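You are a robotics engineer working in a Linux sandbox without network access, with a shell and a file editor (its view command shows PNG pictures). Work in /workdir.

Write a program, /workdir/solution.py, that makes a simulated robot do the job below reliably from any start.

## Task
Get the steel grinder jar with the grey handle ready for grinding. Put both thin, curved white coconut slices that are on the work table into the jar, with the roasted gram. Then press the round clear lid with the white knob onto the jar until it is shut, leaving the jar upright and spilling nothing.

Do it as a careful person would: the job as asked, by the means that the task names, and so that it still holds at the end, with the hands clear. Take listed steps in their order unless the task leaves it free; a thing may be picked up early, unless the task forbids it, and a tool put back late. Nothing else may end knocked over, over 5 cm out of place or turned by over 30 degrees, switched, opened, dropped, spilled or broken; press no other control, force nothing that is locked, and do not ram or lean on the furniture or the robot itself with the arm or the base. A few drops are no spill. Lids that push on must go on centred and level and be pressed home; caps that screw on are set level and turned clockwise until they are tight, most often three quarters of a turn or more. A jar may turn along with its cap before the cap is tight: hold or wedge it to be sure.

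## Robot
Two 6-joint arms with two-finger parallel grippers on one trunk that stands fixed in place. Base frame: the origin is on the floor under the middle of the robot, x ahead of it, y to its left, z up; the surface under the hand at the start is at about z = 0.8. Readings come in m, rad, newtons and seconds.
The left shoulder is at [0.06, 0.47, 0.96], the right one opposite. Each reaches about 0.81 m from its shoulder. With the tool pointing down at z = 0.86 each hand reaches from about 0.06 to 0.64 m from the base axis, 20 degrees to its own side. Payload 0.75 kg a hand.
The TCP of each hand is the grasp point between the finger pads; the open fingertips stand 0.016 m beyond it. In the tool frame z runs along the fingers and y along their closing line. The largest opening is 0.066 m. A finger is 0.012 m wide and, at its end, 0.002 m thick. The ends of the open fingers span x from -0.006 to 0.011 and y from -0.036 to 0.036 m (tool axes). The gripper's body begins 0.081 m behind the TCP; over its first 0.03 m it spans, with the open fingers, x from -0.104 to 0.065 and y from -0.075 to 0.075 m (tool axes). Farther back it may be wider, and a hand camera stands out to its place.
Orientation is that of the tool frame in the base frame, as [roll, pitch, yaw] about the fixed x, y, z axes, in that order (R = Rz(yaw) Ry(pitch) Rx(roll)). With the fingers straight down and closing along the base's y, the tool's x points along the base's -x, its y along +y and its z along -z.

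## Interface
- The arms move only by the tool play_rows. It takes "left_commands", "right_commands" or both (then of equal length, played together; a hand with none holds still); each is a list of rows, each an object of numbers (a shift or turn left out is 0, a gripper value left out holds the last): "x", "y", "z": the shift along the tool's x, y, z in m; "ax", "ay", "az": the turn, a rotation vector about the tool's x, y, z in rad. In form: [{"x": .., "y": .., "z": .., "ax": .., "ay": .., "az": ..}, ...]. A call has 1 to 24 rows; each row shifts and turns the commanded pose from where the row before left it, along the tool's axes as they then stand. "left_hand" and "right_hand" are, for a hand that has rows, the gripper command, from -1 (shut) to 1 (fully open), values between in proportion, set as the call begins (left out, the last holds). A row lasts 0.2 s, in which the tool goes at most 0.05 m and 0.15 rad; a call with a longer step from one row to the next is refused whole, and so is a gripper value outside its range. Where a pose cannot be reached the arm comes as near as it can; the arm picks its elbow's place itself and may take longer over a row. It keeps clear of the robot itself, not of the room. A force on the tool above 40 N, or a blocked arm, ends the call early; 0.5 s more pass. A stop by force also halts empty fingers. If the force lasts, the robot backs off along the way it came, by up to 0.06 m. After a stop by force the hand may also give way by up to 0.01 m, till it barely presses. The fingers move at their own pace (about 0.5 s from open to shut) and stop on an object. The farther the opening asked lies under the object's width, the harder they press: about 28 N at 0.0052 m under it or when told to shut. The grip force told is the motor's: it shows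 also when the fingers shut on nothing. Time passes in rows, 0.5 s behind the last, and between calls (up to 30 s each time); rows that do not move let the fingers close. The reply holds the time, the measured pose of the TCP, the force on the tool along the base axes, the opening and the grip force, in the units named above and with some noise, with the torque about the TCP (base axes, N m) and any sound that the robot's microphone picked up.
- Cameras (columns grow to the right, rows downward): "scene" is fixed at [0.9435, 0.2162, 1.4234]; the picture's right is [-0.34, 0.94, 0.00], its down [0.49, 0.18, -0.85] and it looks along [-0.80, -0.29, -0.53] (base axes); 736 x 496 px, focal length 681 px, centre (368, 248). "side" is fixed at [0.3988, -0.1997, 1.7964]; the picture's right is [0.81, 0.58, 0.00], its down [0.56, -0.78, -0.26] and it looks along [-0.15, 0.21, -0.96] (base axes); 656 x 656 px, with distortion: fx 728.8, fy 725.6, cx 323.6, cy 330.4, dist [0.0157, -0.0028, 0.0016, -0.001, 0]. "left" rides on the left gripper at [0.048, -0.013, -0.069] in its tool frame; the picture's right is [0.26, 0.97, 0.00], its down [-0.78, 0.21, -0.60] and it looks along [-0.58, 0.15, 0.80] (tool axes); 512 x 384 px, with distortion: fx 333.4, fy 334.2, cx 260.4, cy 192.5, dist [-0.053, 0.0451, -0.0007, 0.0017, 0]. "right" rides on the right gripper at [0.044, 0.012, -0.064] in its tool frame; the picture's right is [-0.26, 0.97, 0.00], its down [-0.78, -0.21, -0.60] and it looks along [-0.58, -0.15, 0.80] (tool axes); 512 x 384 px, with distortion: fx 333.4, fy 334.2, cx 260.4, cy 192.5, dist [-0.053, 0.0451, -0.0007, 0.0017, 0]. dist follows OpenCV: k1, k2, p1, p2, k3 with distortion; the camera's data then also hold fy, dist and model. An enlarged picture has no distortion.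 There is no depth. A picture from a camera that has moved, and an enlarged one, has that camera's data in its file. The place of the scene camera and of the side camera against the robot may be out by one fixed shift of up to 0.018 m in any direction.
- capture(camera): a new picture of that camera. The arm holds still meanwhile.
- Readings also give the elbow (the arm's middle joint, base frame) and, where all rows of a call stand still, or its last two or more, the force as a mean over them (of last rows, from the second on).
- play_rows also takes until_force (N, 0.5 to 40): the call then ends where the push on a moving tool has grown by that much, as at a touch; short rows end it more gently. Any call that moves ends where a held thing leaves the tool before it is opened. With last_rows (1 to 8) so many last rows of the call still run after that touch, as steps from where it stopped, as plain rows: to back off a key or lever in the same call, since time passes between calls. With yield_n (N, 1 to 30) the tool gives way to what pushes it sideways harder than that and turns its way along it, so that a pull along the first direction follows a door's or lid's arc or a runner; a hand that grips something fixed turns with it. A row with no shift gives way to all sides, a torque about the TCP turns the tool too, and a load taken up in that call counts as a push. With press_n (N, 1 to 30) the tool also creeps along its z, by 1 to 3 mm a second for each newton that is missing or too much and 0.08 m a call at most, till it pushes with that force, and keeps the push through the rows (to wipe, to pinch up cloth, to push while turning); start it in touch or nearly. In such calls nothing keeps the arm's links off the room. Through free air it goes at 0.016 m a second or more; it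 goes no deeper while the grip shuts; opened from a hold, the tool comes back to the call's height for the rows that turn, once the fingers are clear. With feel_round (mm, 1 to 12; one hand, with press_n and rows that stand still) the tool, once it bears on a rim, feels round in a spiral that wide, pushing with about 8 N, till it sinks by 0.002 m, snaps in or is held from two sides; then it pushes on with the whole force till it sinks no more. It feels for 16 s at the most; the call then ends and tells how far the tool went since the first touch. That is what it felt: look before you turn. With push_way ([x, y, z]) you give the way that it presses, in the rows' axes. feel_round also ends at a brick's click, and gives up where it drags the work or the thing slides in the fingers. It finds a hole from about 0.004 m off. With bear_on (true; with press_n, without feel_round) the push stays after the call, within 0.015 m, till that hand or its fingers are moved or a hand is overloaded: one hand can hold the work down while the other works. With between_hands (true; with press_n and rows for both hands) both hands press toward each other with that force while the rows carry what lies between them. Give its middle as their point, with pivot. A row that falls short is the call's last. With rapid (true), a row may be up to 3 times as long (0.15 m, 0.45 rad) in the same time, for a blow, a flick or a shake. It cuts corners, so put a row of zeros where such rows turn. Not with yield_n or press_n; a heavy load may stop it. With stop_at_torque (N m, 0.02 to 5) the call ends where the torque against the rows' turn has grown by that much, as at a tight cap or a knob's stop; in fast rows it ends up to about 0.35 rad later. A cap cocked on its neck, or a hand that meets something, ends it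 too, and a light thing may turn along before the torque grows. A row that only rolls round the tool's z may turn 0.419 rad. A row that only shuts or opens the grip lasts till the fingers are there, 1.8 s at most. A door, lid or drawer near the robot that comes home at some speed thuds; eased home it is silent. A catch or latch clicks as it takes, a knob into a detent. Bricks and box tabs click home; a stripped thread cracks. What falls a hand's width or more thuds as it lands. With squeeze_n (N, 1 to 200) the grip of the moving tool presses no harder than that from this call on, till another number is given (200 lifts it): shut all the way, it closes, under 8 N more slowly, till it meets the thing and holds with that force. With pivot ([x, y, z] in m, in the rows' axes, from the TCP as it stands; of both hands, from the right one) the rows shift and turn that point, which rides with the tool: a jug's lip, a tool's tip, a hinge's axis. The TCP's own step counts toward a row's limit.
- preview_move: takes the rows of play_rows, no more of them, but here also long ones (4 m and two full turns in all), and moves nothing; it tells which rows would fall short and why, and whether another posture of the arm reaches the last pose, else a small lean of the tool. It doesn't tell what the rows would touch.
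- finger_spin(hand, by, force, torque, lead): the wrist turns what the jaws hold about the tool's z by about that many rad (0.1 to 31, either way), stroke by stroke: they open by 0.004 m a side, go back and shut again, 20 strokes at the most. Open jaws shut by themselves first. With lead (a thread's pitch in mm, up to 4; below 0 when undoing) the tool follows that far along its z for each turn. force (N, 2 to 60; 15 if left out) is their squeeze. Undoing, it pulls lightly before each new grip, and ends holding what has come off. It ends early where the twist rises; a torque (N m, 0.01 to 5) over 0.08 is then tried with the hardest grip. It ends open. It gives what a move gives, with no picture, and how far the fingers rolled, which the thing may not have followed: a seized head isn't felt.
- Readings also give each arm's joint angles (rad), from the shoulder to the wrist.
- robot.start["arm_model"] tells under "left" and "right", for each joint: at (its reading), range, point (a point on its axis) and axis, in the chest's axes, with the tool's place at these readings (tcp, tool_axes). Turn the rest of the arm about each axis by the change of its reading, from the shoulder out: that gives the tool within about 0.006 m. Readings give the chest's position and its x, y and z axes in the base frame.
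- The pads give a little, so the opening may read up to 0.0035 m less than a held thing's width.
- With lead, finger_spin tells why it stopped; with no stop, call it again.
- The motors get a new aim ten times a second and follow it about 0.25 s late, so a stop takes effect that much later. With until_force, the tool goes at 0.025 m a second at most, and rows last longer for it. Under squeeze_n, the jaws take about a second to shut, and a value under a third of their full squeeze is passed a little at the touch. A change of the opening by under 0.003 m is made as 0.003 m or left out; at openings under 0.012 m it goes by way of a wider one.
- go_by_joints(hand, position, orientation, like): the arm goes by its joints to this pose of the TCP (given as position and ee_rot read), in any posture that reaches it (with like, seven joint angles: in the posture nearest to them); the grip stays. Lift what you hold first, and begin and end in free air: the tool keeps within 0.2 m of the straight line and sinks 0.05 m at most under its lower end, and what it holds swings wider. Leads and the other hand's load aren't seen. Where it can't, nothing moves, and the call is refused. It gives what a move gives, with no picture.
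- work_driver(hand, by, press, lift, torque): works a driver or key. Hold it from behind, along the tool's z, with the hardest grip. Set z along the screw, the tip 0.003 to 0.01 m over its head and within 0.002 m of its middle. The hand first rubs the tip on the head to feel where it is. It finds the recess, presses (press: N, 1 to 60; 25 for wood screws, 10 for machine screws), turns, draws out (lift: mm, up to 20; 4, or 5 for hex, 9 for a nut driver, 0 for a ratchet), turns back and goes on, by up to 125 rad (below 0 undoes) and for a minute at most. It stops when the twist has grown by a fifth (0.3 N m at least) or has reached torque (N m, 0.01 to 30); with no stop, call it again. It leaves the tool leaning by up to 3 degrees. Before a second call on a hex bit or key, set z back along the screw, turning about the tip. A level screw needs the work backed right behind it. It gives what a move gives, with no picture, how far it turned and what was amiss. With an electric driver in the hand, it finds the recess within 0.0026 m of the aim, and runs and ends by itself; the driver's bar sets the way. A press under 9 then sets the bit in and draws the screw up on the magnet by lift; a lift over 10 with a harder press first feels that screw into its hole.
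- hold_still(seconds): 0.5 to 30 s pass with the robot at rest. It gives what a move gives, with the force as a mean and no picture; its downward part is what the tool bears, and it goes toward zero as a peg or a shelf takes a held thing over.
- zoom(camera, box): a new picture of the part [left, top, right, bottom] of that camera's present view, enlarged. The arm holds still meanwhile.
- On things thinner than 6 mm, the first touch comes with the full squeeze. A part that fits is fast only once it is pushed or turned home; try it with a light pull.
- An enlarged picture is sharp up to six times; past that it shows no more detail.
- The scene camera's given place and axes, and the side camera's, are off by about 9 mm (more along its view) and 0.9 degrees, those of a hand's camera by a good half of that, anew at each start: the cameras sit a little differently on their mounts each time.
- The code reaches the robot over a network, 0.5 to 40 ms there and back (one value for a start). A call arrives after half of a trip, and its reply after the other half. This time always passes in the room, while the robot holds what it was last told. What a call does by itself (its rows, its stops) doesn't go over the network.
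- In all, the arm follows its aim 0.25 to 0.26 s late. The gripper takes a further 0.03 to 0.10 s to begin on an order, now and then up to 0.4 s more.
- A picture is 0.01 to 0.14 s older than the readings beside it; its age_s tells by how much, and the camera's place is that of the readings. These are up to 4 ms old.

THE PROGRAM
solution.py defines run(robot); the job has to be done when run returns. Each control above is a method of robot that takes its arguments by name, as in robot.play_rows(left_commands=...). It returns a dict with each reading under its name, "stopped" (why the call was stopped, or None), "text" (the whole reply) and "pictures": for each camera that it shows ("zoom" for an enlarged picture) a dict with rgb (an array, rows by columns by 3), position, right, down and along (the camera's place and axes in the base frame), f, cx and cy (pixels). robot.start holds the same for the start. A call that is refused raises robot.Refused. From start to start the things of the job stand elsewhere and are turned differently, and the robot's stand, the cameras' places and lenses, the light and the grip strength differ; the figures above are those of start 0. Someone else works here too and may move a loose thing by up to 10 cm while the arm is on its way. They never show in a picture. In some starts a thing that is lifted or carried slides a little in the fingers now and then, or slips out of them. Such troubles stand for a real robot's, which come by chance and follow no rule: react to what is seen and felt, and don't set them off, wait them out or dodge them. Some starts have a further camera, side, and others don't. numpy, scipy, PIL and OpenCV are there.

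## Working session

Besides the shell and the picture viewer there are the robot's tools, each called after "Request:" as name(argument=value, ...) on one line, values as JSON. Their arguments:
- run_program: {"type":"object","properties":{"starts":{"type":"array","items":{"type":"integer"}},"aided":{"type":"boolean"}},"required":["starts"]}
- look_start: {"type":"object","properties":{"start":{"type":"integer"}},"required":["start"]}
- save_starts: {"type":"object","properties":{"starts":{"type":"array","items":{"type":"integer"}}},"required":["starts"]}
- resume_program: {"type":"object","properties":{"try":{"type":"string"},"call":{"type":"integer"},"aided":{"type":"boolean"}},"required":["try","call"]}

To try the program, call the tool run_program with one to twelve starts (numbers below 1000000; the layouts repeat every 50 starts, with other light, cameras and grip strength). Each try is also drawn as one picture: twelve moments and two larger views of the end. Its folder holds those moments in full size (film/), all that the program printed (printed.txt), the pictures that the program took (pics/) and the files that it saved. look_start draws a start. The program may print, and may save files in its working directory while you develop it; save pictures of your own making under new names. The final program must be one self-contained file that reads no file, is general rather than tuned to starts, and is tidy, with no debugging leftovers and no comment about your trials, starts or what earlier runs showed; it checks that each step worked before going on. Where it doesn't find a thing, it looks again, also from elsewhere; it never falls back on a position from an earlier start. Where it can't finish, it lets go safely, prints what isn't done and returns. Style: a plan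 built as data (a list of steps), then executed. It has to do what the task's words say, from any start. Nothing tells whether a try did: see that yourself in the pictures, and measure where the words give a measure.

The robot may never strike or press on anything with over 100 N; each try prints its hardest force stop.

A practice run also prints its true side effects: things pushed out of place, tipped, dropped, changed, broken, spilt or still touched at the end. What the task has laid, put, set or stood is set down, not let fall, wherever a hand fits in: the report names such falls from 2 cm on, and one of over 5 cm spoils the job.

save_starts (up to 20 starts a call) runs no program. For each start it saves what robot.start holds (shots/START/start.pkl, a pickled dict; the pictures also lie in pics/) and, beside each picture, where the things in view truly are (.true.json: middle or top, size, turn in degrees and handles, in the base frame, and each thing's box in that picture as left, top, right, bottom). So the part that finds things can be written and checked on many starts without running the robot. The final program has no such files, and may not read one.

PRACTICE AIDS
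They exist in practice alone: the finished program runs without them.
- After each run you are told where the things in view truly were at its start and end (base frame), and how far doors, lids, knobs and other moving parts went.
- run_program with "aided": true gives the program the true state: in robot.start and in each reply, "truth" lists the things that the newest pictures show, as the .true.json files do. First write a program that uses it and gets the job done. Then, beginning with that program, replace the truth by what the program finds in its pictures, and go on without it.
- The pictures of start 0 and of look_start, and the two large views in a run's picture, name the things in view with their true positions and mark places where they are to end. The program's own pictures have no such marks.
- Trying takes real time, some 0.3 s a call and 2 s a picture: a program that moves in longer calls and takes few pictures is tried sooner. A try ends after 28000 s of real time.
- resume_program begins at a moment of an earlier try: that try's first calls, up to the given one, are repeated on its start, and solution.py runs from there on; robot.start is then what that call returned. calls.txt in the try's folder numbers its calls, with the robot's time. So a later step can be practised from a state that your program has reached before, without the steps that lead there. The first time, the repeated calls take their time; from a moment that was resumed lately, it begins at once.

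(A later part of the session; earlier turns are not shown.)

```bash
cd /workdir && cat dev/src/7_job.py
```

```text
# ----------------------------------------------------------------------------------- the job

# Poses of the left hand for looking over the table (x, y, z, heading and pitch in degrees);
# the right hand mirrors them.
SURVEY = ((0.20, 0.27, 1.10, -15, -12), (0.22, 0.08, 1.08, -15, -12), (0.38, 0.36, 1.08, -105, -10),
          (0.36, 0.20, 1.00, -95, 0), (0.50, 0.22, 1.02, 175, -10), (0.34, 0.04, 1.00, 70, -5))
SURVEY_SHIFTS = ((0.0, 0.0), (0.0, -0.03), (0.0, 0.05))     # for looking again from elsewhere
SPARE_SPOTS = box(np.arange(0.065, 0.25, 0.02), np.arange(-0.28, 0.29, 0.02), [TABLE])    # from the near edge
AROUND_RIM = cylinder((0.08, 0.09), (0.07, 0.15))
SLICES = 2
SLICE_SQUEEZE = 7.5     # a slice breaks under a firm grip
HANDOVER_COST = 15.0
OFF_THE_LATCH = np.array([-0.0008, 0.0, 0.0])   # the latch stands close beside the lid's way down
EMPTY = 0.0007          # the opening under which the fingers hold nothing


class Job:
    """What is known of the things, and the actions that the plan is made of."""

    def __init__(self, robot):
        self.mishaps = Trouble, robot.Refused, ValueError, cv2.error    # the last two from useless pictures
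        self.arms = [Arm(robot, name) for name in ("left", "right")]
        self.table = None
        self.misses = 0                 # surveys in a row that did not find everything
        self.jar = self.lid = None      # poses of their feet
        self.lid_in_hand = None
        self.lid_aim = OFF_THE_LATCH    # where the lid is aimed, from the jar's middle
        self.slices = []                # those on the table
        self.released = 0               # the slices let go over the gram
        self.loaded = 0                 # the slices known to lie in the jar
        self.parked = False

    def other(self, arm):
        return self.arms[arm is self.arms[0]]

    @property
    def snapped(self):
        return any(arm.snapped for arm in self.arms)

    @property
    def shut(self):
        """Whether the lid was heard to go home, and was last seen to sit on the jar."""
        if self.lid is None or not self.snapped:
            return False
        return np.linalg.norm(self.lid[:3, 3] - self.jar[:3, 3] - UP * SEAT) < 0.007 and tilt_of(self.lid) < 0.05

    # Looking.

    def look(self, arm, points=None):
        """A picture from a hand. A whole one is placed by the table's grain, and refines the hand's pose."""
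        view = arm.capture(points)
        view.mask_fingers()
        modelled = view.hand
        if points is None and self.table.settle(view):
            arm.touch_up = view.hand @ np.linalg.inv(modelled)
        else:
            view.hand, view.pose = arm.touch_up @ view.hand, arm.touch_up @ view.pose
        return view

    def watch(self, worker):
        """An enlarged picture of the jar's top from the hand that isn't working."""
        return self.look(self.other(worker), place(self.jar, AROUND_RIM))

    def sweep(self, arm, take):
        """Pictures of the table from all round, each made by take()."""
        self.other(arm).park()
        arm.rise()
        arm.grip(OPEN)
        ahead, aside = SURVEY_SHIFTS[self.misses % len(SURVEY_SHIFTS)]
        views = []
        for x, y, z, heading, pitch in SURVEY:
            position = x + ahead, arm.side * (y + aside), z
            arm.move(hand_pose(position, arm.side * np.radians(heading), np.radians(pitch)))
            views.append(take())
        arm.park()
        return views

    def calibrate(self):
        """Calibrates both arms on their first sweeps, and gives the pictures of these."""
        shots = []
        for arm in self.arms:
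            views = self.sweep(arm, arm.capture)
            find_mount(arm, views)
            for view in views:
                arm.locate(view)
                view.mask_fingers()
                shots.append((arm, view))
        self.table = TableMap(shots)
        return [view for _, view in shots]

    def survey(self):
        """Finds the jar, the lid and the slices anew."""
        if self.table is None:
            views = self.calibrate()
        else:
            views = [view for arm in self.arms for view in self.sweep(arm, lambda: self.look(arm))]
        self.misses += 1
        self.slices = []
        area = Grid(WORK_AREA, 0.002)
        jar, self.lid = find_jar(views, area), find_standing(views, LID_RING, area)
        if self.lid is None and self.jar is not None:
            self.lid = find_standing(views, LID_RING, Grid.around(self.jar[:2, 3], 0.06, 0.002), TABLE + SEAT, 5)
            jar = self.jar if jar is None and self.lid is not None else jar
        if jar is None or self.lid is None:
            raise Trouble(f"the {'jar' if jar is None else 'lid'} is not in sight")
        self.jar = jar
        if self.loaded < SLICES:
            hidden = place(jar, JAR_BODY), place(jar, JAR_HANDLE), place(self.lid, LID_BODY)
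            area = Grid(WORK_AREA, 0.001)
            self.slices = find_slices(paleness(views, area, hidden), area, not self.released)[:SLICES]
            counts = [self.released, SLICES - len(self.slices)]
            counts.append(self.count_slices() if any(counts) else 0)
            self.loaded = self.released = int(np.median(counts))
        if len(self.slices) + self.loaded >= SLICES:
            self.misses = 0

    def look_down(self, target):
        """Brings the hand that gets there best to look straight down on a target; gives that arm."""
        options = [option for slant, pitch in ((0, -25), (6, -20), (12, -10))
                   for option in viewpoints(target, 0.23, np.radians(slant), np.radians(pitch))]
        choices = [(cheapest(arm, options, self.jar), arm) for arm in self.arms]
        choices = [(option.cost + 3 * apart(arm.pose[:3, 3], target), option, arm) for option, arm in choices if option]
        if not choices:
            raise Trouble("no hand can look down on the jar")
        _, option, arm = min(choices, key=lambda choice: choice[0])
        self.post_watcher(arm, option.pose[:3, 3])
        arm.grip(OPEN)
        arm.travel(option.pose)
        return arm

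    def count_slices(self):
        """How many slices are to be seen in the jar."""
        for _ in range(3):
            arm = self.look_down(np.r_[self.jar[:2, 3], GRAM])
            if self.check_jar(arm):
                view = self.look(arm, place(self.jar, cylinder((0.06, GRAM - TABLE))))
                return slices_in_jar(view, self.jar)
        raise Trouble("the jar does not stay put")

    def post_watcher(self, worker, *places):
        """Brings the other hand to where it sees the jar and keeps off the worker at these places."""
        watcher, rim = self.other(worker), self.jar[:3, 3] + UP * 0.1
        options = []
        for distance, slant, pitch in ((0.4, 49, 20), (0.47, 49, 20), (0.5, 58, 28), (0.6, 62, 30)):
            for option in viewpoints(rim, distance, np.radians(slant), np.radians(pitch)):
                spot = option.pose[:3, 3]
                if all(apart(spot, each) > 0.22 and watcher.side * (spot - each)[1] > 0.15 for each in (rim, *places)):
                    sight = np.linspace(spot, rim, 12)[:-2]
                    free = min([0.11] + [apart(point, each) for point in sight for each in places])
                    cost = 3 * apart(spot, watcher.pose[:3, 3]) - 8 * watcher.side * (spot - rim)[1] - 60 * free
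                    options.append(replace(option, cost=option.cost + cost))
        choice = cheapest(watcher, options, self.jar)
        if choice is None:
            watcher.park()
        elif np.abs(gap(watcher.pose, choice.pose)).max() > 0.05:
            watcher.travel(choice.pose)
            watcher.grip(OPEN)
            self.look(watcher)

    def check_jar(self, worker):
        """Measures the jar anew with both hands' cameras; tells whether it has stayed where it was."""
        before, own = self.jar, self.look(worker)
        jar = fit_band([own, self.watch(worker)], JAR_RIM, before)
        if jar is None or apart(jar[:3, 3], before[:3, 3]) > 0.004:
            views = [own, self.look(self.other(worker))]
            centre = search_band(views, JAR_RIM, Grid.around(before[:2, 3], 0.12, 0.002))[0]
            views[1] = self.look(self.other(worker), AROUND_RIM + np.r_[centre, TABLE])
            jar = find_jar(views, Grid.around(centre, 0.01, 0.002))
        if jar is None:
            raise Trouble("the jar is no longer in sight")
        self.jar = jar
        return apart(jar[:3, 3], before[:3, 3]) < 0.004

    # Picking up and putting down.

    def choose_pick(self, grasps, goals, lid):
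        """The arm and the grasp by which a thing is best brought to one of goals(arm, grasp), or handed over."""
        plans = []
        for pitch, arm in product(PITCHES, self.arms):
            least = min((cost for cost, _, _ in plans), default=np.inf)
            grasp = cheapest(arm, (each for each in grasps if each.pitch == pitch and each.cost < least), self.jar, lid)
            if grasp and grasp.cost < least:
                goal = cheapest(arm, goals(arm, grasp), self.jar)
                plans.append((grasp.cost + (goal.cost if goal else HANDOVER_COST), arm, grasp))
        return min(plans, key=lambda plan: plan[0], default=(None, None, None))[1:]

    def approach(self, arm, grasp):
        """Brings the open hand to a little over a grasp, and gives its picture from there."""
        self.post_watcher(arm, grasp.pose[:3, 3])
        arm.rise()
        arm.grip(grasp.opening)
        arm.travel(grasp.pose)
        way = arm.way_up(grasp.pose)
        arm.move(way[5], 0.03)
        open_jar_near = self.lid[2, 3] < TABLE + SEAT / 2 and apart(grasp.pose[:3, 3], self.jar[:3, 3]) < 0.3
        if open_jar_near and not self.check_jar(arm):
            raise Trouble("the jar has been moved")
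        arm.move(way[3], 0.02)
        arm.move(arm.raised(grasp.pose, 0.028), 0.02)
        return self.look(arm)

    def lift(self, arm, grasp):
        arm.load = replace(grasp.load, width=arm.opening)
        arm.move(arm.raised(arm.pose, 0.014), 0.012, within=0.004)
        self.check_load(arm)

    @staticmethod
    def check_load(arm):
        if arm.opening < max(arm.load.width - 0.006, EMPTY):
            raise Trouble("it has slipped in the fingers")

    @staticmethod
    def let_go(arm, wider=0.012):
        arm.grip(np.clip(arm.opening + wider, 0.018, OPEN))
        arm.load = None
        arm.rise()

    def carry(self, arm, pose):
        """Brings the load level to over or under a pose, and then to it. It stays low where the way is free."""
        level = hand_pose(place(pose, arm.load.foot), heading_of(pose), arm.load.pitch, point=arm.load.foot)
        way = np.linspace(arm.pose[:3, 3], level[:3, 3], 20) * [1, 1, 0] + UP * (TABLE + 0.05)
        free = clearance(way, self.jar, self.lid) > 0.025 + np.linalg.norm(arm.load.points[:, :2], axis=1).max()
        height = TABLE + (0.043 if free else JAR_TOP + 0.025)
        for end in (arm.pose, level):
            arm.move(arm.raised(end, height - place(end, arm.load.foot)[2]), 0.02)
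        arm.move(pose, 0.02)
        self.check_load(arm)

    def spare_spots(self, shoulder, start):
        """Free spots of the table, each with a cost that grows away from `start` and out of easy reach."""
        for spot in SPARE_SPOTS + [self.table.near_edge, 0.0, 0.0]:
            room = clearance(LID_BODY + spot, self.jar, self.lid)
            if room > 0.015 and all(apart(spot, arc.middle) > 0.09 for arc in self.slices):
                yield 100 * max(apart(spot, shoulder), 0.5) + 100 * max(0.05 - room, 0) + 10 * apart(spot, start), spot

    def set_down(self, arm):
        """Puts the load on a free spot of the table, within reach of the arm nearest to the jar."""
        shoulder = min((each.shoulder for each in self.arms), key=lambda point: apart(point, self.jar[:3, 3]))
        options = [Option(cost, hand_pose(spot, heading, arm.load.pitch, point=arm.load.foot))
                   for cost, spot in self.spare_spots(shoulder, arm.pose[:3, 3]) for heading in HEADINGS]
        spot = cheapest(arm, options, self.jar, self.lid)
        if spot is None:
            raise Trouble("there is no free spot to put it down")
        self.other(arm).park()
        self.carry(arm, arm.raised(spot.pose, 0.025))
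        self.look(arm)
        arm.lower(shifted(spot.pose, -UP * 0.002))
        arm.ease()
        self.let_go(arm)

    def free_hands(self):
        """Puts down whatever is held, and takes the hands up."""
        for arm in self.arms:
            arm.play([arm.command] * 5)
            if arm.load is not None and arm.opening > EMPTY and arm.squeeze > 1.5 and not self.shut:
                self.set_down(arm)
            elif arm.load is not None or arm.squeeze > 1.5:
                self.let_go(arm)
            arm.rise()

    # The slices.

    def awkward(self, spot, arm):
        """How hard it would be for an arm to get a slice from this spot of the table."""
        spot = np.r_[spot[:2], TABLE]
        room = min([clearance(spot[None], self.jar, self.lid)] + [apart(spot, arc.middle) for arc in self.slices])
        return 100 * np.maximum([0.1 - room, apart(spot, arm.shoulder) - 0.54,
                                 2 * (self.table.near_edge + 0.09 - spot[0])], 0).sum()

    def gateway(self, arm, start):
        """The side from which a slice comes to the jar: near, off the handle, and open enough to get it back."""
        def cost(outward):
            climb, gate = (self.jar[:3, 3] + distance * outward for distance in (CLIMB, GATE))
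            spots = np.vstack([np.linspace(start, climb, 5), np.linspace(climb, gate, 3)])
            nearest = min(apart(spot, self.jar[:3, 3]) for spot in np.linspace(start, climb, 20))
            return (10 * apart(start, climb) + 0.25 * sum(self.awkward(spot, arm) for spot in spots)
                    + 300 * max(0.09 - nearest, 0))

        return min((outward for outward in direction(HEADINGS) if outward @ self.jar[:3, 0] < 0.6), key=cost)

    def drops(self, arm, grasp):
        return slice_drops(self.jar, grasp.load, self.gateway(arm, grasp.pose[:3, 3]))

    def choose_grasp(self, grasps):
        """The arm and the grasp for a slice, with the fingertips on the table and off the other slice if may be."""
        others, rated = np.vstack([NO_POINTS] + [arc.line for arc in self.slices]), []
        for grasp in grasps:
            x, y, _ = (place(np.linalg.inv(grasp.pose), others) - FINGERTIP).T
            in_the_way = (np.abs(x) < 0.011) & (np.abs(y) < grasp.opening / 2 + 0.008)
            overhang = self.table.near_edge + 0.003 - place(grasp.pose, fingertips(grasp.opening))[:, 0].min()
            rated.append(replace(grasp, cost=grasp.cost + 5 * in_the_way.sum() + 600 * max(overhang, 0)))
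        return self.choose_pick(rated, self.drops, self.lid)

    def come_to_slice(self, arm, option, arc):
        if not shows_slice(self.approach(arm, option), arc):
            raise Trouble("the slice is no longer where it was")

    @staticmethod
    def land(arm, pose):
        """Rests the fingertips on the table; tells how far over the pose they have met it."""
        met = min(arm.touch_down(shifted(pose, -UP * 0.002)) - 0.002, (arm.pose - pose)[2, 3])
        if met > 0.0035:
            raise Trouble("a finger has landed on something")
        if met < -0.005:
            raise Trouble("the fingertips have missed the table")
        return met

    def pinch(self, arm, grasp):
        """Brings the fingertips down on both sides of a slice, and shuts them gently."""
        for _ in range(4):
            self.land(arm, grasp.pose)
            if abs((np.linalg.inv(grasp.pose) @ arm.pose)[0, 3]) < 0.0028:
                arm.grip(max(grasp.load.width - 0.012, 0.0), SLICE_SQUEEZE)
                if arm.opening < grasp.load.width - 0.005:
                    raise Trouble("the fingers have missed the slice")
                if arm.opening < grasp.load.width + 0.005:
                    return
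                arm.grip(grasp.opening)
            arm.move(arm.raised(grasp.pose, 0.012), 0.012)
        raise Trouble("the fingers do not close on the slice")

    def landing(self, push):
        """Where the fingertips feel for the table: at the start of a stroke, unless that is beyond the edge."""
        return push.pose if place(push.pose, FINGERTIP)[0] > self.table.near_edge + 0.008 else push.way[-1]

    def choose_push(self, arc):
        """The arm and the stroke that push a slice toward where an upright hand can get at it."""
        def awkward(spot):
            return min(self.awkward(spot, arm) for arm in self.arms)

        def can_land(push):
            spot = place(self.landing(push), FINGERTIP)
            return spot[0] > self.table.near_edge + 0.008 and min(apart(spot, each) for each in arc.line) > 0.015

        room, shifts = min(clearance(arc.line, self.jar, self.lid), ROOM), []
        for shift in np.vstack([length * direction(HEADINGS) for length in (0.04, 0.07, 0.1)]):
            gain = awkward(arc.middle) - awkward(arc.middle + shift)
            swept = np.linspace(arc.line, arc.line + shift, 8).reshape(-1, 3)
            if gain > 0.5 and clearance(swept, self.jar, self.lid) > room - 0.002:
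                shifts.append((shift, 10 * np.linalg.norm(shift) - gain))
        for asides in ((0.0,), (-0.008, 0.008), (-0.015, 0.015)):
            pushes = [push for (shift, cost), aside in product(shifts, asides)
                      for push in slice_pushes(arc, shift, aside, cost) if can_land(push)]
            choices = [(arm, push) for arm in self.arms if (push := cheapest(arm, pushes, self.jar, self.lid))]
            if choices:
                return min(choices, key=lambda choice: choice[1].cost)
        return None, None

    def push_slice(self, arm, push, arc):
        """Makes a stroke with the fingertips just over the table."""
        self.come_to_slice(arm, push, arc)
        landing = self.landing(push)
        arm.move(shifted(landing, UP * 0.02), 0.02)
        skim = UP * (self.land(arm, landing) + 0.0008)
        for pose in (landing, push.pose):
            arm.move(shifted(pose, UP * 0.015), 0.02)
        arm.lower(shifted(push.pose, skim))
        for pose in (push.pose, *push.way):
            arm.move(shifted(pose, skim), 0.008)
            if apart(arm.pose[:3, 3], pose[:3, 3]) > 0.008:
                raise Trouble("the fingertips have caught on something")
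        arm.rise()

    def lay_slice(self, arm, drop, outward):
        """Takes a slice from beside the jar over its rim, and lets it go over the gram."""
        arm.move(over_the_rim(self.jar, drop.pose, arm.load, GATE * outward), 0.015, within=0.0015)
        arm.move(over_the_rim(self.jar, drop.pose, arm.load, 0.052 * outward), 0.012)
        self.check_load(arm)
        self.released += 1
        for pose in way_in(self.jar, drop.pose, arm.load, outward):
            arm.move(pose, 0.012)
        if arm.lower(drop.pose, 0.005) > 0.015:
            raise Trouble("the hand does not get down to the gram")
        self.let_go(arm, drop.opening - arm.opening)

    def load_slice(self):
        """Brings one slice from the table onto the gram, or else to where it is easier to get at."""
        if not self.slices:
            raise Trouble("no slice is in sight on the table")
        arc = self.slices.pop(0)
        arm, grasp = self.choose_grasp(end_grasps(arc) if arc.tight else cross_grasps(arc))
        if arm is None:
            arm, push = self.choose_push(arc)
            if arm is not None:
                return self.push_slice(arm, push, arc)
            arm, grasp = self.choose_grasp(cross_grasps(arc))
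        if arm is None:
            raise Trouble("no hand can get at the slice")
        self.come_to_slice(arm, grasp, arc)
        self.pinch(arm, grasp)
        self.lift(arm, grasp)
        for _ in range(3):
            jar, outward = self.jar, self.gateway(arm, arm.pose[:3, 3])
            drop = cheapest(arm, slice_drops(jar, arm.load, outward), jar, self.lid)
            if drop is None:
                return self.set_down(arm)
            self.post_watcher(arm, arm.pose[:3, 3], drop.way[0][:3, 3])
            self.carry(arm, drop.way[0])
            if self.check_jar(arm):
                self.lay_slice(arm, replace(drop, pose=shifted(drop.pose, (self.jar - jar)[:3, 3])), outward)
                self.loaded = min(self.count_slices(), self.released)
                return
        raise Trouble("the jar does not stay put")

    # The lid.

    def seats(self, arm, grasp):
        """The hand's poses with the lid, held by this grasp, on the jar."""
        return knob_grasps(frame(position=self.jar[:3, 3] + UP * SEAT), [grasp.pitch])

    def take_lid(self):
        """Lifts the lid by its knob; gives the arm and the grasp."""
        arm, grasp = self.choose_pick(list(knob_grasps(self.lid, PITCHES)), self.seats, None)
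        if arm is None:
            raise Trouble("no hand can get at the lid")
        lid = fit_band([self.approach(arm, grasp)], LID_RING, self.lid, 3)
        if lid is None:
            raise Trouble("the lid is no longer where it was")
        pose = shifted(grasp.pose, lid[:3, 3] - self.lid[:3, 3])
        if arm.lower(pose) > 0.003:
            raise Trouble("a finger has landed on something")
        arm.move(pose, 0.012, within=0.0015)
        arm.grip(0.0)
        if not 0.022 < arm.opening < 0.035:
            raise Trouble("the fingers have missed the lid's knob")
        self.lid_in_hand, self.lid = np.linalg.inv(arm.pose) @ lid, None
        self.lift(arm, grasp)
        arm.rise()
        return arm, grasp

    def bring_lid(self, arm, grasp):
        """Carries the lid to a little over the jar, wherever that now is; tells whether the arm reaches there."""
        for _ in range(3):
            seat = cheapest(arm, self.seats(arm, grasp), self.jar)
            if seat is None:
                return False
            self.post_watcher(arm)
            arm.travel(seat.pose)
            arm.move(arm.raised(seat.pose, 0.04), 0.02)
            self.check_load(arm)
            if self.check_jar(arm):
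                return True
        raise Trouble("the jar does not stay put")

    def held_lid(self, arm):
        """The lid's pose: its tilt as the other hand sees it, its place as this one does."""
        self.check_load(arm)
        own, other = self.look(arm), self.watch(arm)
        lid = fit_band([own, other], LID_RING, own.hand @ self.lid_in_hand, 5, (0.012, 0.005, 0.002))
        if lid is None:
            raise Trouble("the lid does not show in the fingers")
        for view, free in ((other, 5), (own, 3)):
            refined = fit_band([view], LID_RING, lid, free, (0.003, 0.002))
            lid = lid if refined is None else refined
        self.lid_in_hand = np.linalg.inv(own.hand) @ lid
        return lid

    def seated_hand(self, arm, shift):
        """The hand's pose, turned as little as may be, that holds the lid level and so far off its seat."""
        lid = self.held_lid(arm)
        change = np.r_[self.jar[:3, 3] + UP * SEAT + shift - lid[:3, 3], np.cross(lid[:3, 2], UP)]
        return nudge(change, lid[:3, 3]) @ arm.pose

    def seat_lid(self, arm):
        """Lowers the lid until its skirt is inside the jar's rim; tells whether it got there.

        A lid that catches on the rim leans toward the side that it has to go to. One that stays
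        level has met the latch.
        """
        aside = self.jar[:3, :3] @ self.lid_aim
        for height in (0.02, 0.011):
            arm.move(self.seated_hand(arm, aside + UP * height), 0.012, within=0.0015)
        arm.lower(self.seated_hand(arm, aside), 0.002)
        lid = np.linalg.inv(self.jar) @ self.held_lid(arm)
        if lid[2, 3] + LID_RING.radius * tilt_of(lid) < JAR_TOP - 0.0007:
            return True
        way = lid[:3, 2] * [1, 1, 0] if tilt_of(lid) > 0.025 else OFF_THE_LATCH
        self.lid_aim = self.lid_aim + 0.001 * way / np.linalg.norm(way)
        arm.ease()
        return False

    def press(self, arm):
        """Presses straight down, harder and harder, until the lid snaps home or the arm nears its limit."""
        start = arm.pose
        for _ in range(14):
            if self.snapped or arm.force[2] > 28 or np.linalg.norm(arm.force) > 35:
                break
            arm.move(shifted(start, UP * (arm.pose[2, 3] - start[2, 3] - 0.004)), 0.012)
        arm.ease()

    def close_jar(self):
        """Takes the lid by its knob, sets it on the jar and presses it home."""
        arm, grasp = self.take_lid()
        self.lid_aim = OFF_THE_LATCH
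        for each in self.arms:
            each.snapped = False
        for _ in range(5):
            if not self.bring_lid(arm, grasp):
                return self.set_down(arm)
            try:
                if self.seat_lid(arm):
                    self.press(arm)
            except Trouble as trouble:
                self.check_load(arm)
                print(f"while setting the lid on: {trouble}")
            if self.snapped:
                break
        else:
            raise Trouble("the lid does not go home")
        self.lid = frame(position=self.jar[:3, 3] + UP * SEAT)
        self.let_go(arm)
        arm = self.look_down(self.lid[:3, 3] - UP * 0.04)
        self.lid = fit_band([self.look(arm), self.watch(arm)], LID_RING, self.lid, 5, (0.01, 0.005, 0.002))

    def clear_hands(self):
        for arm in self.arms:
            arm.park()
        self.parked = True


@dataclass(frozen=True)
class Step:
    name: str
    act: object
    done: object
    tries: int


PLAN = [
    Step("find the jar, its lid and the slices", Job.survey, lambda job: job.lid is not None and job.slices, 4),
    Step("put the first slice into the jar", Job.load_slice, lambda job: job.loaded >= 1, 14),
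    Step("put the second slice into the jar", Job.load_slice, lambda job: job.loaded >= 2, 14),
    Step("press the lid shut", Job.close_jar, lambda job: job.shut, 6),
    Step("take the hands clear", Job.clear_hands, lambda job: job.parked, 2),
]


def carry_out(job, step):
    """Tries a step until its check holds; before each further try, looks at everything anew."""
    for attempt in range(step.tries):
        try:
            if attempt:
                job.free_hands()
                job.survey()
            if not step.done(job):
                step.act(job)
            if step.done(job):
                return True
        except job.mishaps as trouble:
            print(f"{step.name}: {trouble}")
    return False


def run(robot):
    job = Job(robot)
    for index, step in enumerate(PLAN):
        if not carry_out(job, step):
            for tidy_up in (job.free_hands, job.clear_hands):
                try:
                    tidy_up()
                except job.mishaps as trouble:
                    print(f"while stopping: {trouble}")
            print("Not done: " + "; ".join(later.name for later in PLAN[index:]) + ".")
            return
    print("Done: both slices are in the jar and its lid is shut.")
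```

```bash
cd /workdir && cat dev/src/1_head.py dev/src/3_arm.py
```

```text
"""Puts two coconut slices into a grinder jar and presses the jar's lid shut.

The arms' readings are some millimetres and degrees off, so the program first calibrates both
arms against the grain of the table, as their hand cameras see it. Everything after that is
measured and planned in the table's frame. Poses are 4 x 4 matrices; units are m, rad and N.
"""
from dataclasses import dataclass, replace
from functools import lru_cache
from itertools import product

import cv2
import numpy as np
from scipy import ndimage
from scipy.optimize import least_squares
from scipy.spatial import cKDTree
from scipy.spatial.transform import Rotation

TABLE = 0.8
WORK_AREA = (0.14, -0.48, 0.68, 0.48)       # least x, least y, greatest x, greatest y
UP = np.array([0.0, 0.0, 1.0])

# The hand, in its tool frame.
OPEN = 0.066
FINGERTIP = np.array([0.003, 0.0, 0.016])
FINGER_SECTIONS = (         # z, least x, greatest x, thickness
    (0.016, -0.002, 0.008, 0.002),
    (-0.015, -0.014, 0.013, 0.014),
    (-0.045, -0.026, 0.018, 0.032),
    (-0.065, -0.027, 0.020, 0.034))
HAND_PARTS = (              # least x, greatest x, greatest y, the z at which the part begins
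    (-0.024, 0.024, 0.077, -0.076),
    (-0.033, 0.033, 0.077, -0.092),
    (0.020, 0.068, 0.032, -0.060),
    (-0.113, -0.030, 0.034, -0.092))
CAMERA = np.array([0.046, 0.0, -0.067])
WRIST = np.array([0.0, 0.0, -0.2])
WRIST_REACH = 0.585
FULL_SQUEEZE = 200
LIGHT_PUSH = 5.0        # keeps the fingertips on the table and still lets them slide
CRUISE = 1.19           # the wrist's height at which the hand passes over everything
OVER_THE_JAR = 0.95     # the height at which a load does
DEAD_BAND = np.array([0.003, 0.032, 0.008, 0.003, 0.009, 0.003])    # of each joint's friction


class Trouble(Exception):
    """A step did not work; the text says why."""


# ---------------------------------------------------------------------------------- geometry

def frame(rotation=np.eye(3), position=(0.0, 0.0, 0.0)):
    pose = np.eye(4)
    pose[:3, :3], pose[:3, 3] = rotation, position
    return pose


def turn(vector):
    return cv2.Rodrigues(np.array(vector, float))[0]


def turn_of(rotation):
    return Rotation.from_matrix(rotation).as_rotvec()


def place(pose, points):
    return np.asarray(points) @ pose[:3, :3].T + pose[:3, 3]


def nudge(change, about):
    """The motion that turns by change[3:] about a point and shifts by change[:3]."""
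    rotation = turn(change[3:])
    return frame(rotation, about - rotation @ about + change[:3])


def gap(pose, other):
    """The shift and the turn that lead from one pose to another."""
    return np.r_[other[:3, 3] - pose[:3, 3], turn_of(other[:3, :3] @ pose[:3, :3].T)]


def shifted(pose, shift):
    return frame(position=shift) @ pose


def direction(angle):
    return np.stack([np.cos(angle), np.sin(angle), np.zeros_like(angle)], -1)


def tilt_of(pose):
    return float(np.arccos(min(pose[2, 2], 1.0)))


def apart(point, other):
    """The distance between two points as seen from above."""
    return float(np.hypot(point[0] - other[0], point[1] - other[1]))


def hand_pose(position, heading, pitch=0.0, roll=0.0, point=(0.0, 0.0, 0.0)):
    """The tool pose with its `point` at `position`, the fingers down and the camera facing `heading`.

    A positive pitch swings the fingers toward the heading, about their closing line; a roll
    swings them sideways.
    """
    rotation = turn(UP * heading) @ turn([roll, 0.0, 0.0]) @ turn([0.0, np.pi - pitch, 0.0])
    return frame(rotation, np.asarray(position) - rotation @ point)


def heading_of(pose):
    return np.arctan2(-pose[0, 1], pose[1, 1])


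def finger_corners(side, opening):
    return np.array([(x, side * (opening / 2 + y), z) for z, back, front, thickness in FINGER_SECTIONS
                     for x in (back, front) for y in (0.0, thickness)])


def fingertips(opening):
    return np.vstack([finger_corners(side, opening)[:4] for side in (-1, 1)])


# -------------------------------------------------------------------------------------- arms

class Arm:
    """One arm: its model, the errors of its readings, and its moves in the table's frame."""

    # How far each error may be off: joint zeros, joint sag, the arm's foot, the camera's mount.
    ERROR_SPREAD = np.repeat([0.04, 0.03, 0.006, 0.008, 0.0005, 0.01], [6, 6, 3, 3, 3, 3])
    MOVING = [0, 1, 3, 4, 5, 6]

    def __init__(self, robot, name):
        self.robot, self.name = robot, name
        model = robot.start["arm_model"][name]
        chest = frame(np.array(robot.start["chest axes"]).T, robot.start["chest position"])
        self.rest, self.limits, points, axes = (np.array(model[key])[self.MOVING]
                                                for key in ("at", "range", "point", "axis"))
        self.points, self.axes = place(chest, points), axes @ chest[:3, :3].T
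        self.axes /= np.linalg.norm(self.axes, axis=1, keepdims=True)
        self.tool = chest @ frame(turn(turn_of(np.array(model["tool_axes"]).T)), model["tcp"])
        self.shoulder = self.points[1]
        self.side = np.sign(self.shoulder[1])
        self.errors = np.zeros(len(self.ERROR_SPREAD))
        self.touch_up = np.eye(4)       # what the newest picture adds to the model
        self.slack = np.zeros(6)        # where each joint stands in its dead band, from -1 to 1
        self.lead = np.zeros(6)         # of the command over the joints, when the hand was last free
        self.joints = self.rest
        self.load = None                # the thing in the fingers
        self.snapped = False            # whether a snap was heard since this was last cleared
        self.note(robot.start)
        self.command = self.read_pose
        self.finder = View(robot.start["pictures"][name], OPEN)     # serves to aim enlarged pictures
        self.told_mount = self.mount = np.linalg.inv(self.read_pose) @ self.finder.pose

    def chain(self, joints):
        """The tool's pose as it would be read at these joint angles, and its Jacobian."""
        moved, axes, points = np.eye(4), [], []
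        for axis, point, angle in zip(self.axes, self.points, joints - self.rest):
            axes.append(moved[:3, :3] @ axis)
            points.append(place(moved, point))
            moved = moved @ nudge(np.r_[0.0, 0.0, 0.0, axis * angle], point)
        pose = moved @ self.tool
        return pose, np.c_[np.cross(axes, pose[:3, 3] - points), axes].T

    def modelled(self, joints, errors):
        """Where the tool truly is at these joint readings, given the arm's errors."""
        load = -self.chain(joints)[1][2]
        bent = self.chain(joints + errors[:6] + errors[6:12] * load)[0]
        return nudge(errors[12:18], self.shoulder) @ bent

    def camera_mount(self, errors):
        return nudge(errors[18:], FINGERTIP) @ self.mount

    def true_pose(self, joints):
        return self.touch_up @ self.modelled(joints, self.errors)

    def solve(self, pose, pose_at, joints):
        """The joint angles near `joints` at which pose_at gives this pose."""
        for _ in range(40):
            miss = gap(pose_at(joints), pose)
            if np.abs(miss).max() < 1e-5:
                break
            step = np.linalg.lstsq(self.chain(joints)[1], miss, rcond=1e-3)[0]
            joints = joints + step * min(1.0, 0.5 / np.abs(step[:5]).max())
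        return joints

    def read_joints(self, pose, near):
        return self.solve(pose, lambda joints: self.chain(joints)[0], near)

    def wrist(self, pose):
        """The wrist's place at this tool pose, from the shoulder."""
        return place(pose, WRIST) - self.shoulder

    def twist(self, pose):
        """Roughly the last joint's angle at this pose."""
        return np.angle((pose[1, 1] - 1j * pose[0, 1]) / (self.wrist(pose)[:2] @ [1, 1j]))

    def raised(self, pose, height):
        """The pose so much higher, and drawn toward the shoulder if it would be out of reach."""
        wrist = self.wrist(pose) + UP * height
        share = np.sqrt(max((WRIST_REACH - 0.002) ** 2 - wrist[2] ** 2, 0.0)) / np.linalg.norm(wrist[:2])
        return shifted(pose, np.r_[wrist[:2] * min(share - 1, 0.0), height])

    def way_up(self, pose):
        """Poses that lead from this one up to cruising height."""
        climb = max(self.cruise - place(pose, WRIST)[2], 0)
        return [self.raised(pose, height) for height in np.linspace(0, climb, 7)]

    def joints_for(self, pose):
        """The joint readings that put the tool truly at this pose, or None if it is out of reach."""
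        wrist = self.wrist(pose)
        if np.linalg.norm(wrist) > WRIST_REACH + 0.005 or np.linalg.norm(wrist[:2]) < 0.15:
            return None
        seed = np.array([np.arctan2(wrist[1], wrist[0]) * self.axes[0, 2], 0.2, 1.3, 0.0, 1.5, 0.0])
        joints = self.solve(pose, self.true_pose, seed)
        joints[5] = (joints[5] + np.pi) % (2 * np.pi) - np.pi
        within = (joints > self.limits[:, 0] + 0.1).all() and (joints < self.limits[:, 1] - 0.1).all()
        exact = np.abs(gap(self.true_pose(joints), pose)).max() < 1e-3
        return joints if within and exact and joints[4] > 0.3 else None

    @property
    def pose(self):
        return self.true_pose(self.joints)

    @property
    def cruise(self):
        """The wrist's height for going from place to place; a load is carried no higher than it has to be."""
        return CRUISE if self.load is None else min(CRUISE, OVER_THE_JAR + self.load.points[:, 2].max() - WRIST[2])

    @property
    def aim(self):
        """The joint angles that are commanded."""
        return self.read_joints(self.command, self.joints)

    def note(self, reply):
        """Takes over the readings of a reply."""
        self.read_pose = frame(Rotation.from_euler("xyz", reply[self.name + "_ee_rot"]).as_matrix(),
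                               reply[self.name + "_position"])
        self.joints = self.read_joints(self.read_pose, np.array(reply[self.name + "_joint angles"])[self.MOVING])
        self.opening = reply[self.name + "_gripper_width"]
        self.squeeze = reply[self.name + "_finger_force"]
        self.force = np.array(reply.get(self.name + "_mean force", reply[self.name + "_wrist_force"]))
        self.listen(reply)

    def listen(self, reply):
        self.snapped |= any("heard" in line and "snap" in line for line in reply["text"].splitlines())

    def play(self, poses, **options):
        """Leads the commanded pose through these poses, a row for each."""
        for first in range(0, len(poses), 24):
            way = [self.command] + poses[first:first + 24]
            steps = [gap(np.eye(4), np.linalg.inv(start) @ end) for start, end in zip(way, way[1:])]
            rows = [dict(zip(("x", "y", "z", "ax", "ay", "az"), step.tolist())) for step in steps]
            reply = self.robot.play_rows(**{self.name + "_commands": rows}, **options)
            self.command = way[-1]
            self.note(reply)
            if reply["stopped"]:
                self.command, self.slack = self.read_pose, np.zeros(6)
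                raise Trouble(f"the {self.name} arm was {reply['stopped']}")

    def drive(self, joints, pace):
        """Goes toward these joint readings with the wrist on a straight line, `pace` m a row at most.

        A joint that has to turn back is first led through its dead band.
        """
        before = self.joints
        way = joints - before
        take_up = np.where(np.abs(way) > 0.0008, np.sign(way) - self.slack, 0.0) * DEAD_BAND / 2
        start, end = self.command, self.chain(self.aim + way + take_up)[0]
        roll = (way + take_up)[5] * np.sign(self.axes[5] @ self.tool[:3, 2])
        swing = turn_of(end[:3, :3] @ turn(-UP * roll) @ start[:3, :3].T)
        wrists = place(start, WRIST), place(end, WRIST)
        angle = np.linalg.norm(swing) + abs(roll)
        length = np.linalg.norm(wrists[1] - wrists[0]) + np.linalg.norm(swing) * abs(WRIST[2])
        count = int(1.6 * max(length / pace, angle / min(0.14, 5 * pace))) + 1
        poses = []
        for share in (1 - np.cos(np.pi * np.arange(1, count + 1) / count)) / 2:
            rotation = turn(swing * share) @ start[:3, :3] @ turn(UP * roll * share)
            poses.append(frame(rotation, wrists[0] + share * (wrists[1] - wrists[0]) - rotation @ WRIST))
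        self.play(poses + [end])
        moved = self.joints - before
        self.slack = np.where(np.abs(moved) > 0.003, np.sign(moved),
                              np.clip(self.slack + 2 * (way + take_up - moved) / DEAD_BAND, -1, 1))

    def move(self, pose, pace=0.045, within=None):
        """Goes to a true pose; with `within`, corrects until it is that near."""
        joints = self.joints_for(pose)
        if joints is None:
            raise Trouble(f"the {self.name} arm cannot reach {pose[:3, 3].round(3)}")
        for _ in range(6):
            self.drive(joints, pace)
            miss = gap(self.pose, pose)
            if within is None or max(np.linalg.norm(miss[:3]), 0.1 * np.linalg.norm(miss[3:])) < within:
                break

    def lower(self, pose, step=0.003):
        """Goes straight down toward a pose until it is there or blocked; tells how much is left."""
        stalls, free = 0, True
        while (left := self.pose[2, 3] - pose[2, 3]) > step / 4 and stalls < 3:
            if free:
                self.lead = self.aim - self.joints - self.slack * DEAD_BAND / 3
            way = min(left, max(step, left - 4 * step))
            self.move(shifted(pose, UP * (left - way)), 0.012)
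            gone = left - (self.pose[2, 3] - pose[2, 3])
            stalls = stalls + 1 if gone < 0.0004 else 0
            free = free and gone > 0.8 * way
        return left

    def ease(self):
        """Takes off nearly all of the push that has built up in lowering."""
        start, end = self.aim, self.joints + self.lead
        count = 4 + int(np.abs(end - start).sum() / 0.07)
        self.play([self.chain(joints)[0] for joints in np.linspace(start, end, count)[1:]])
        self.slack = np.zeros(6)

    def touch_down(self, pose):
        """Lowers the hand toward a pose and leaves it resting lightly on what it meets; tells how much is left."""
        left = self.lower(pose)
        self.ease()
        deeper = 0.0
        for _ in range(6):
            self.play([shifted(self.command, -UP * deeper)] * 5)
            if abs(self.force[2] - LIGHT_PUSH) < 2:
                break
            deeper = np.clip((LIGHT_PUSH - self.force[2]) / 1100, -0.003, 0.005)
        return left

    def rise(self):
        """Goes up to cruising height."""
        if place(self.pose, WRIST)[2] < self.cruise - 0.01:
            way = self.way_up(self.pose)
            self.move(way[2], 0.015)
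            self.move(way[-1], 0.025)

    def travel(self, pose):
        """Goes at cruising height to the top of the way down to a pose."""
        self.rise()
        self.move(self.way_up(pose)[-1], 0.045 if self.load is None else 0.03)

    def park(self):
        pose = hand_pose([0.26, self.side * 0.5, 1.08], 0.0)
        if np.abs(gap(self.pose, pose)).max() > 0.05:
            self.travel(pose)

    def grip(self, opening, squeeze=FULL_SQUEEZE):
        self.play([self.command] * 5, squeeze_n=squeeze, **{self.name + "_hand": 2 * opening / OPEN - 1})

    def capture(self, points=None):
        """A picture from the hand's camera, placed by the arm's model; enlarged round `points`, if given."""
        if points is None:
            reply = self.robot.capture(camera=self.name)
        else:
            self.finder.pose = self.pose @ self.camera_mount(self.errors)
            pixels, size = self.finder.pixels(points), np.array(self.finder.clear.shape[::-1])
            corners = np.r_[np.clip(pixels.min(0), 0, size - 80), np.clip(pixels.max(0), 80, size)]
            reply = self.robot.zoom(camera=self.name, box=corners.round().astype(int).tolist())
        self.listen(reply)
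        view = View(reply["pictures"][self.name if points is None else "zoom"], self.opening)
        view.joints = self.read_joints(view.pose @ np.linalg.inv(self.told_mount), self.joints)
        self.locate(view)
        return view

    def locate(self, view):
        view.hand = self.modelled(view.joints, self.errors)
        view.pose = view.hand @ self.camera_mount(self.errors)
```

```bash
cd /workdir && cat > dev/an77.py <<'E'
import json,glob,collections,numpy as np,sys
R=[]
for d in sorted(glob.glob('runs/077_start*')):
    try:
        for l in open(d+'/res.jsonl'):
            r=json.loads(l); r['s']=d.split('start')[1]; R.append(r)
    except FileNotFoundError: print('no',d)
print(len(R))
def pose(r): return 'flip' if r['tilt']>150 else ('side' if r['tilt']>30 else ('norm' if r['tilt']>5 else 'flat'))
T=collections.defaultdict(list)
for r in R: T[pose(r),r['pitch'],r['flip']].append(r)
for k in sorted(T):
    v=sorted(T[k],key=lambda r:r['inset'])
    print(k,sum(r['stage']=='ok' for r in v),'/',len(v),' '.join('%.1f%s'%(r['inset'],{'ok':'+','land':'L','close':'C','lift':'U','carry':'c'}[r['stage']]) for r in v))
E
python3 dev/an77.py; cat dev/dbg.py
```

```text
200
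('flip', -10, 0) 9 / 11 -0.2+ 0.5+ 0.5+ 0.9+ 2.4C 2.5+ 2.7+ 2.8+ 3.0+ 4.8C 6.0+
('flip', -10, 180) 3 / 11 -0.2C 0.4C 0.6C 1.8C 2.1+ 2.2C 2.3C 3.2+ 4.0C 4.4+ 5.6U
('flip', 0, 0) 15 / 22 -0.5C -0.2+ 0.2+ 0.3+ 0.5C 0.5+ 0.8C 1.1+ 1.2+ 1.2C 2.4+ 2.8+ 3.0+ 3.2+ 3.5+ 4.6C 4.7C 4.8+ 5.1+ 5.3+ 5.6C 6.1+
('flip', 0, 180) 18 / 23 -0.1+ 0.1+ 0.3+ 0.5C 0.9+ 1.2+ 1.3C 1.5+ 1.7+ 1.7+ 2.2C 3.1+ 3.3+ 3.5+ 4.0+ 4.2+ 4.9+ 5.0+ 5.2+ 5.2+ 5.6+ 5.7C 5.8C
('flip', 10, 0) 17 / 25 -1.0C -1.0C -0.5U -0.4C -0.2+ 0.0+ 0.0+ 0.0+ 0.7+ 1.0+ 1.1+ 1.8+ 1.9+ 2.4+ 2.5+ 2.9C 2.9+ 3.1+ 3.3+ 4.1C 4.6C 5.0+ 5.1+ 5.6C 5.8+
('flip', 10, 180) 13 / 18 -0.8+ -0.1+ 0.4+ 0.6+ 0.7+ 1.8C 2.0+ 2.6+ 3.2+ 3.7+ 4.4+ 4.7+ 4.9+ 4.9C 4.9C 5.1C 6.2C 6.4+
('norm', -10, 0) 2 / 9 0.9+ 0.9C 1.1+ 2.1U 3.9U 4.8C 4.9C 5.3U 6.0U
('norm', -10, 180) 2 / 11 -0.3C 0.5U 0.8C 2.3C 2.4U 2.7C 3.6U 3.8U 4.1U 5.8+ 5.8+
('norm', 0, 0) 20 / 20 -0.7+ 0.2+ 1.1+ 1.6+ 2.9+ 2.9+ 3.0+ 3.0+ 3.0+ 3.0+ 3.1+ 3.8+ 3.9+ 4.6+ 4.9+ 5.2+ 5.3+ 6.0+ 6.3+ 6.4+
('norm', 0, 180) 15 / 17 -0.4C -0.3+ -0.1+ 0.1+ 0.2C 0.4+ 0.9+ 1.3+ 1.8+ 3.0+ 3.3+ 4.0+ 4.2+ 4.6+ 4.7+ 4.9+ 6.1+
('norm', 10, 0) 4 / 12 -0.5U -0.3C 0.0C 0.9L 2.1+ 2.8U 3.0U 3.0+ 3.0U 3.0+ 3.2U 3.2+
('norm', 10, 180) 5 / 21 0.4C 0.4+ 0.9U 1.0L 1.0+ 1.1C 1.4+ 1.8+ 2.1U 3.0C 3.0C 3.0+ 3.0U 3.0U 3.0U 3.3C 4.2U 4.5U 4.6U 5.2U 6.1U


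# ==== dev wrapper
import pickle, time
np.set_printoptions(linewidth=200, suppress=True, precision=4)
_LOG=open('log.txt','w'); _V=[]; _ST={'truth':None,'last':{},'t':0}
def _log(*a): print('%6.1f #%d'%(_ST['t'],_ST.get('n',0)),*a,file=_LOG,flush=True)
def _slim(v): return dict(v.__dict__,rgb=v.rgb.astype('u1'))
def _mm(x): return (np.asarray(x)*1e3).round(1)
def _wrap(cls,name,post):
    f=getattr(cls,name) if cls else globals()[name]
    def g(*a,**k):
        t=time.process_time()
        try: r=f(*a,**k)
        except Trouble as e: _log('!!',name,e); raise
        post(r,time.process_time()-t,*a,**k); return r
    if cls: setattr(cls,name,g)
    else: globals()[name]=g
def _truth(rep):
    for t in rep.get('truth') or []:
        if t['name'] in('coconut slice','jar spindle','grinder jar lid'):
            k=t['name']+str(t.get('size',[0])[0] if t['name']=='coconut slice' else ''); c=np.array(t['centre']); o=_ST['last'].get(k)
            if o is None or np.abs(o[0]-c).max()>0.0009 or o[1]!=t.get('tilt'):
                _ST['last'][k]=(c,t.get('tilt')); _log('      truth',k,c,t.get('tilt'),t.get('yaw'))
def _note(r,dt,arm,rep):
    _ST['t']=rep['t']; ex=[l for l in rep['text'].split('\n') if not l.startswith(('left','right','chest','t:','stops so far','stopped'))]
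    _log('    ',arm.name[0],_mm(arm.pose[:3,3]),'F',arm.force,'w',arm.opening,'g',rep[arm.name+'_finger_force'],rep.get('stopped') or '',ex or ''); _truth(rep)
_wrap(Arm,'note',_note)
def _look(v,dt,job,arm,points=None):
    v.truth=dict(_ST['last']); _V.append(_slim(v)); _log('look',len(_V)-1,arm.name,'' if points is None else 'zoom %.1f'%(v.lens[0,0]/333),'touch',_mm(gap(arm.modelled(arm.joints,arm.errors),arm.pose)))
_wrap(Job,'look',_look)

_wrap(Job,'calibrate',lambda r,dt,job:(_V.extend(map(_slim,r)),_log('calib %.1fs'%dt,'edge',_mm(job.table.near_edge))))
_wrap(Job,'survey',lambda r,dt,job:_log('survey %.1fs'%dt,'jar',_mm(job.jar[:2,3]),round(np.degrees(np.arctan2(job.jar[1,0],job.jar[0,0]))),'lid',_mm(job.lid[:3,3]),[(_mm(a.middle[:2]).tolist(),_mm([a.radius,a.length,a.width]).tolist(),round(a.merit,2)) for a in job.slices]))
_wrap(Job,'choose_pick',lambda r,dt,job,*a:_log('pick none') if r[0] is None else _log('pick %.1fs'%dt,'open',r[1].opening,r[0].name,_mm(r[1].pose[:3,3]),'pitch',round(np.degrees(r[1].pitch)),'roll',round(np.degrees(r[1].pose[2,1])),'twist %.1f cost %.1f'%(r[0].twist(r[1].pose),r[1].cost)))
_wrap(Job,'bring_lid',lambda r,dt,job,arm,*a:_log('bring %.1fs'%dt,r))
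_wrap(Job,'carry',lambda r,dt,job,arm,p:_log('carried',_mm(place(p,FINGERTIP)-job.jar[:3,3]),'pitch',round(-np.degrees(np.arcsin(p[2,0]))),'roll',round(np.degrees(p[2,1])),'twist %.1f'%arm.twist(p)))
_wrap(Job,'lay_slice',lambda r,dt,job,arm,d,*a:_log('laid',_mm(d.pose[:3,3]-job.jar[:3,3]),'cost %.1f'%d.cost))
_wrap(Job,'lift',lambda r,dt,job,arm,*a:_log('lifted',arm.opening))
_wrap(Job,'check_jar',lambda r,dt,job,*a:_log('jar',r,_mm(job.jar[:2,3])))
_wrap(Job,'count_slices',lambda r,dt,job:_log('count',r))
_wrap(Job,'held_lid',lambda r,dt,job,arm:_log('held lid',_mm(r[:3,3]-job.jar[:3,3]),np.degrees(r[:2,2]).round(2),'in hand',_mm(job.lid_in_hand[:3,3]),np.degrees(job.lid_in_hand[:2,2]).round(2)))
_wrap(Job,'press',lambda r,dt,job,arm:_log('pressed',job.snapped,arm.force))
_wrap(Job,'seat_lid',lambda r,dt,job,arm:_log('seated',r))
_wrap(Job,'push_slice',lambda r,dt,job,*a:_log('pushed'))
_wrap(Job,'pinch',lambda r,dt,job,arm,*a:_log('shut on',arm.opening,arm.squeeze))
_wrap(Arm,'touch_down',lambda r,dt,arm,p:_log('touched',_mm(gap(p,arm.pose)[:3]),arm.force[2]))
_wrap(Job,'set_down',lambda r,dt,job,arm:_log('set down'))
_wrap(Arm,'lower',lambda r,dt,arm,p,*a:_log('lowered',_mm(gap(p,arm.pose))))
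_wrap(None,'shows_slice',lambda r,dt,*a:_log('shows',r))
_wrap(None,'fit_band',lambda r,dt,v,b,p,free=2,*a:_log('  fit',len(v),'jar' if b is JAR_RIM else 'lid',free,None if r is None else (_mm(r[:3,3]),np.degrees(r[:2,2]).round(2))))
_sij=slices_in_jar
def slices_in_jar(view,jar):
    n=_sij(view,jar); view.jar=jar
    t=sum(1 for k,(c,_) in _ST['last'].items() if k.startswith('coconut') and apart(c,jar[:3,3])<0.055 and 0.85<c[2]<0.9)
    view.count=t if _ST['last'] else None
    _V[-1].update(jar=jar,count=view.count)
    _log('in jar: seen',n,'true',view.count,'WRONG' if _ST['last'] and n!=t else '')
    return t if _ST['last'] and _TRUE_COUNT else n
PLAN=[replace(s,act=getattr(Job,s.act.__name__ if s.act.__name__!='g' else 'survey')) for s in PLAN]
_TRUE_COUNT=False; _KEEP=True
_run=run
_REPLAY=None   # (run, call)
class _Proxy:
    def __init__(self,robot):
        self._r=robot; self.Refused=robot.Refused; self.start=robot.start; self.queue=[]
        if _REPLAY:
            D=pickle.load(open(f'/workdir/runs/{_REPLAY[0]}/replies.pkl','rb')); self.start=D[0]; self.queue=D[1:_REPLAY[1]+1]
        self.rec=[self.start]
    def __getattr__(self,name):
        def call(**k):
            r=self.queue.pop(0) if self.queue else getattr(self._r,name)(**k)
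            self.rec.append(r if _KEEP else None); _ST['n']=len(self.rec)-1
            if name in('capture','zoom'): _truth(r)
            return r
        return call
def run(robot):
    robot=_Proxy(robot); t0=time.time()
    try: _run(robot)
    finally:
        import resource; _log('real time',time.time()-t0,time.strftime('%H:%M:%S'),'MB',resource.getrusage(resource.RUSAGE_SELF).ru_maxrss>>10)
        if _KEEP: pickle.dump(robot.rec,open('replies.pkl','wb'))
        pickle.dump(dict(survey=[],extra=_V,truth=robot.start.get('truth')),open('views.pkl','wb'))
```

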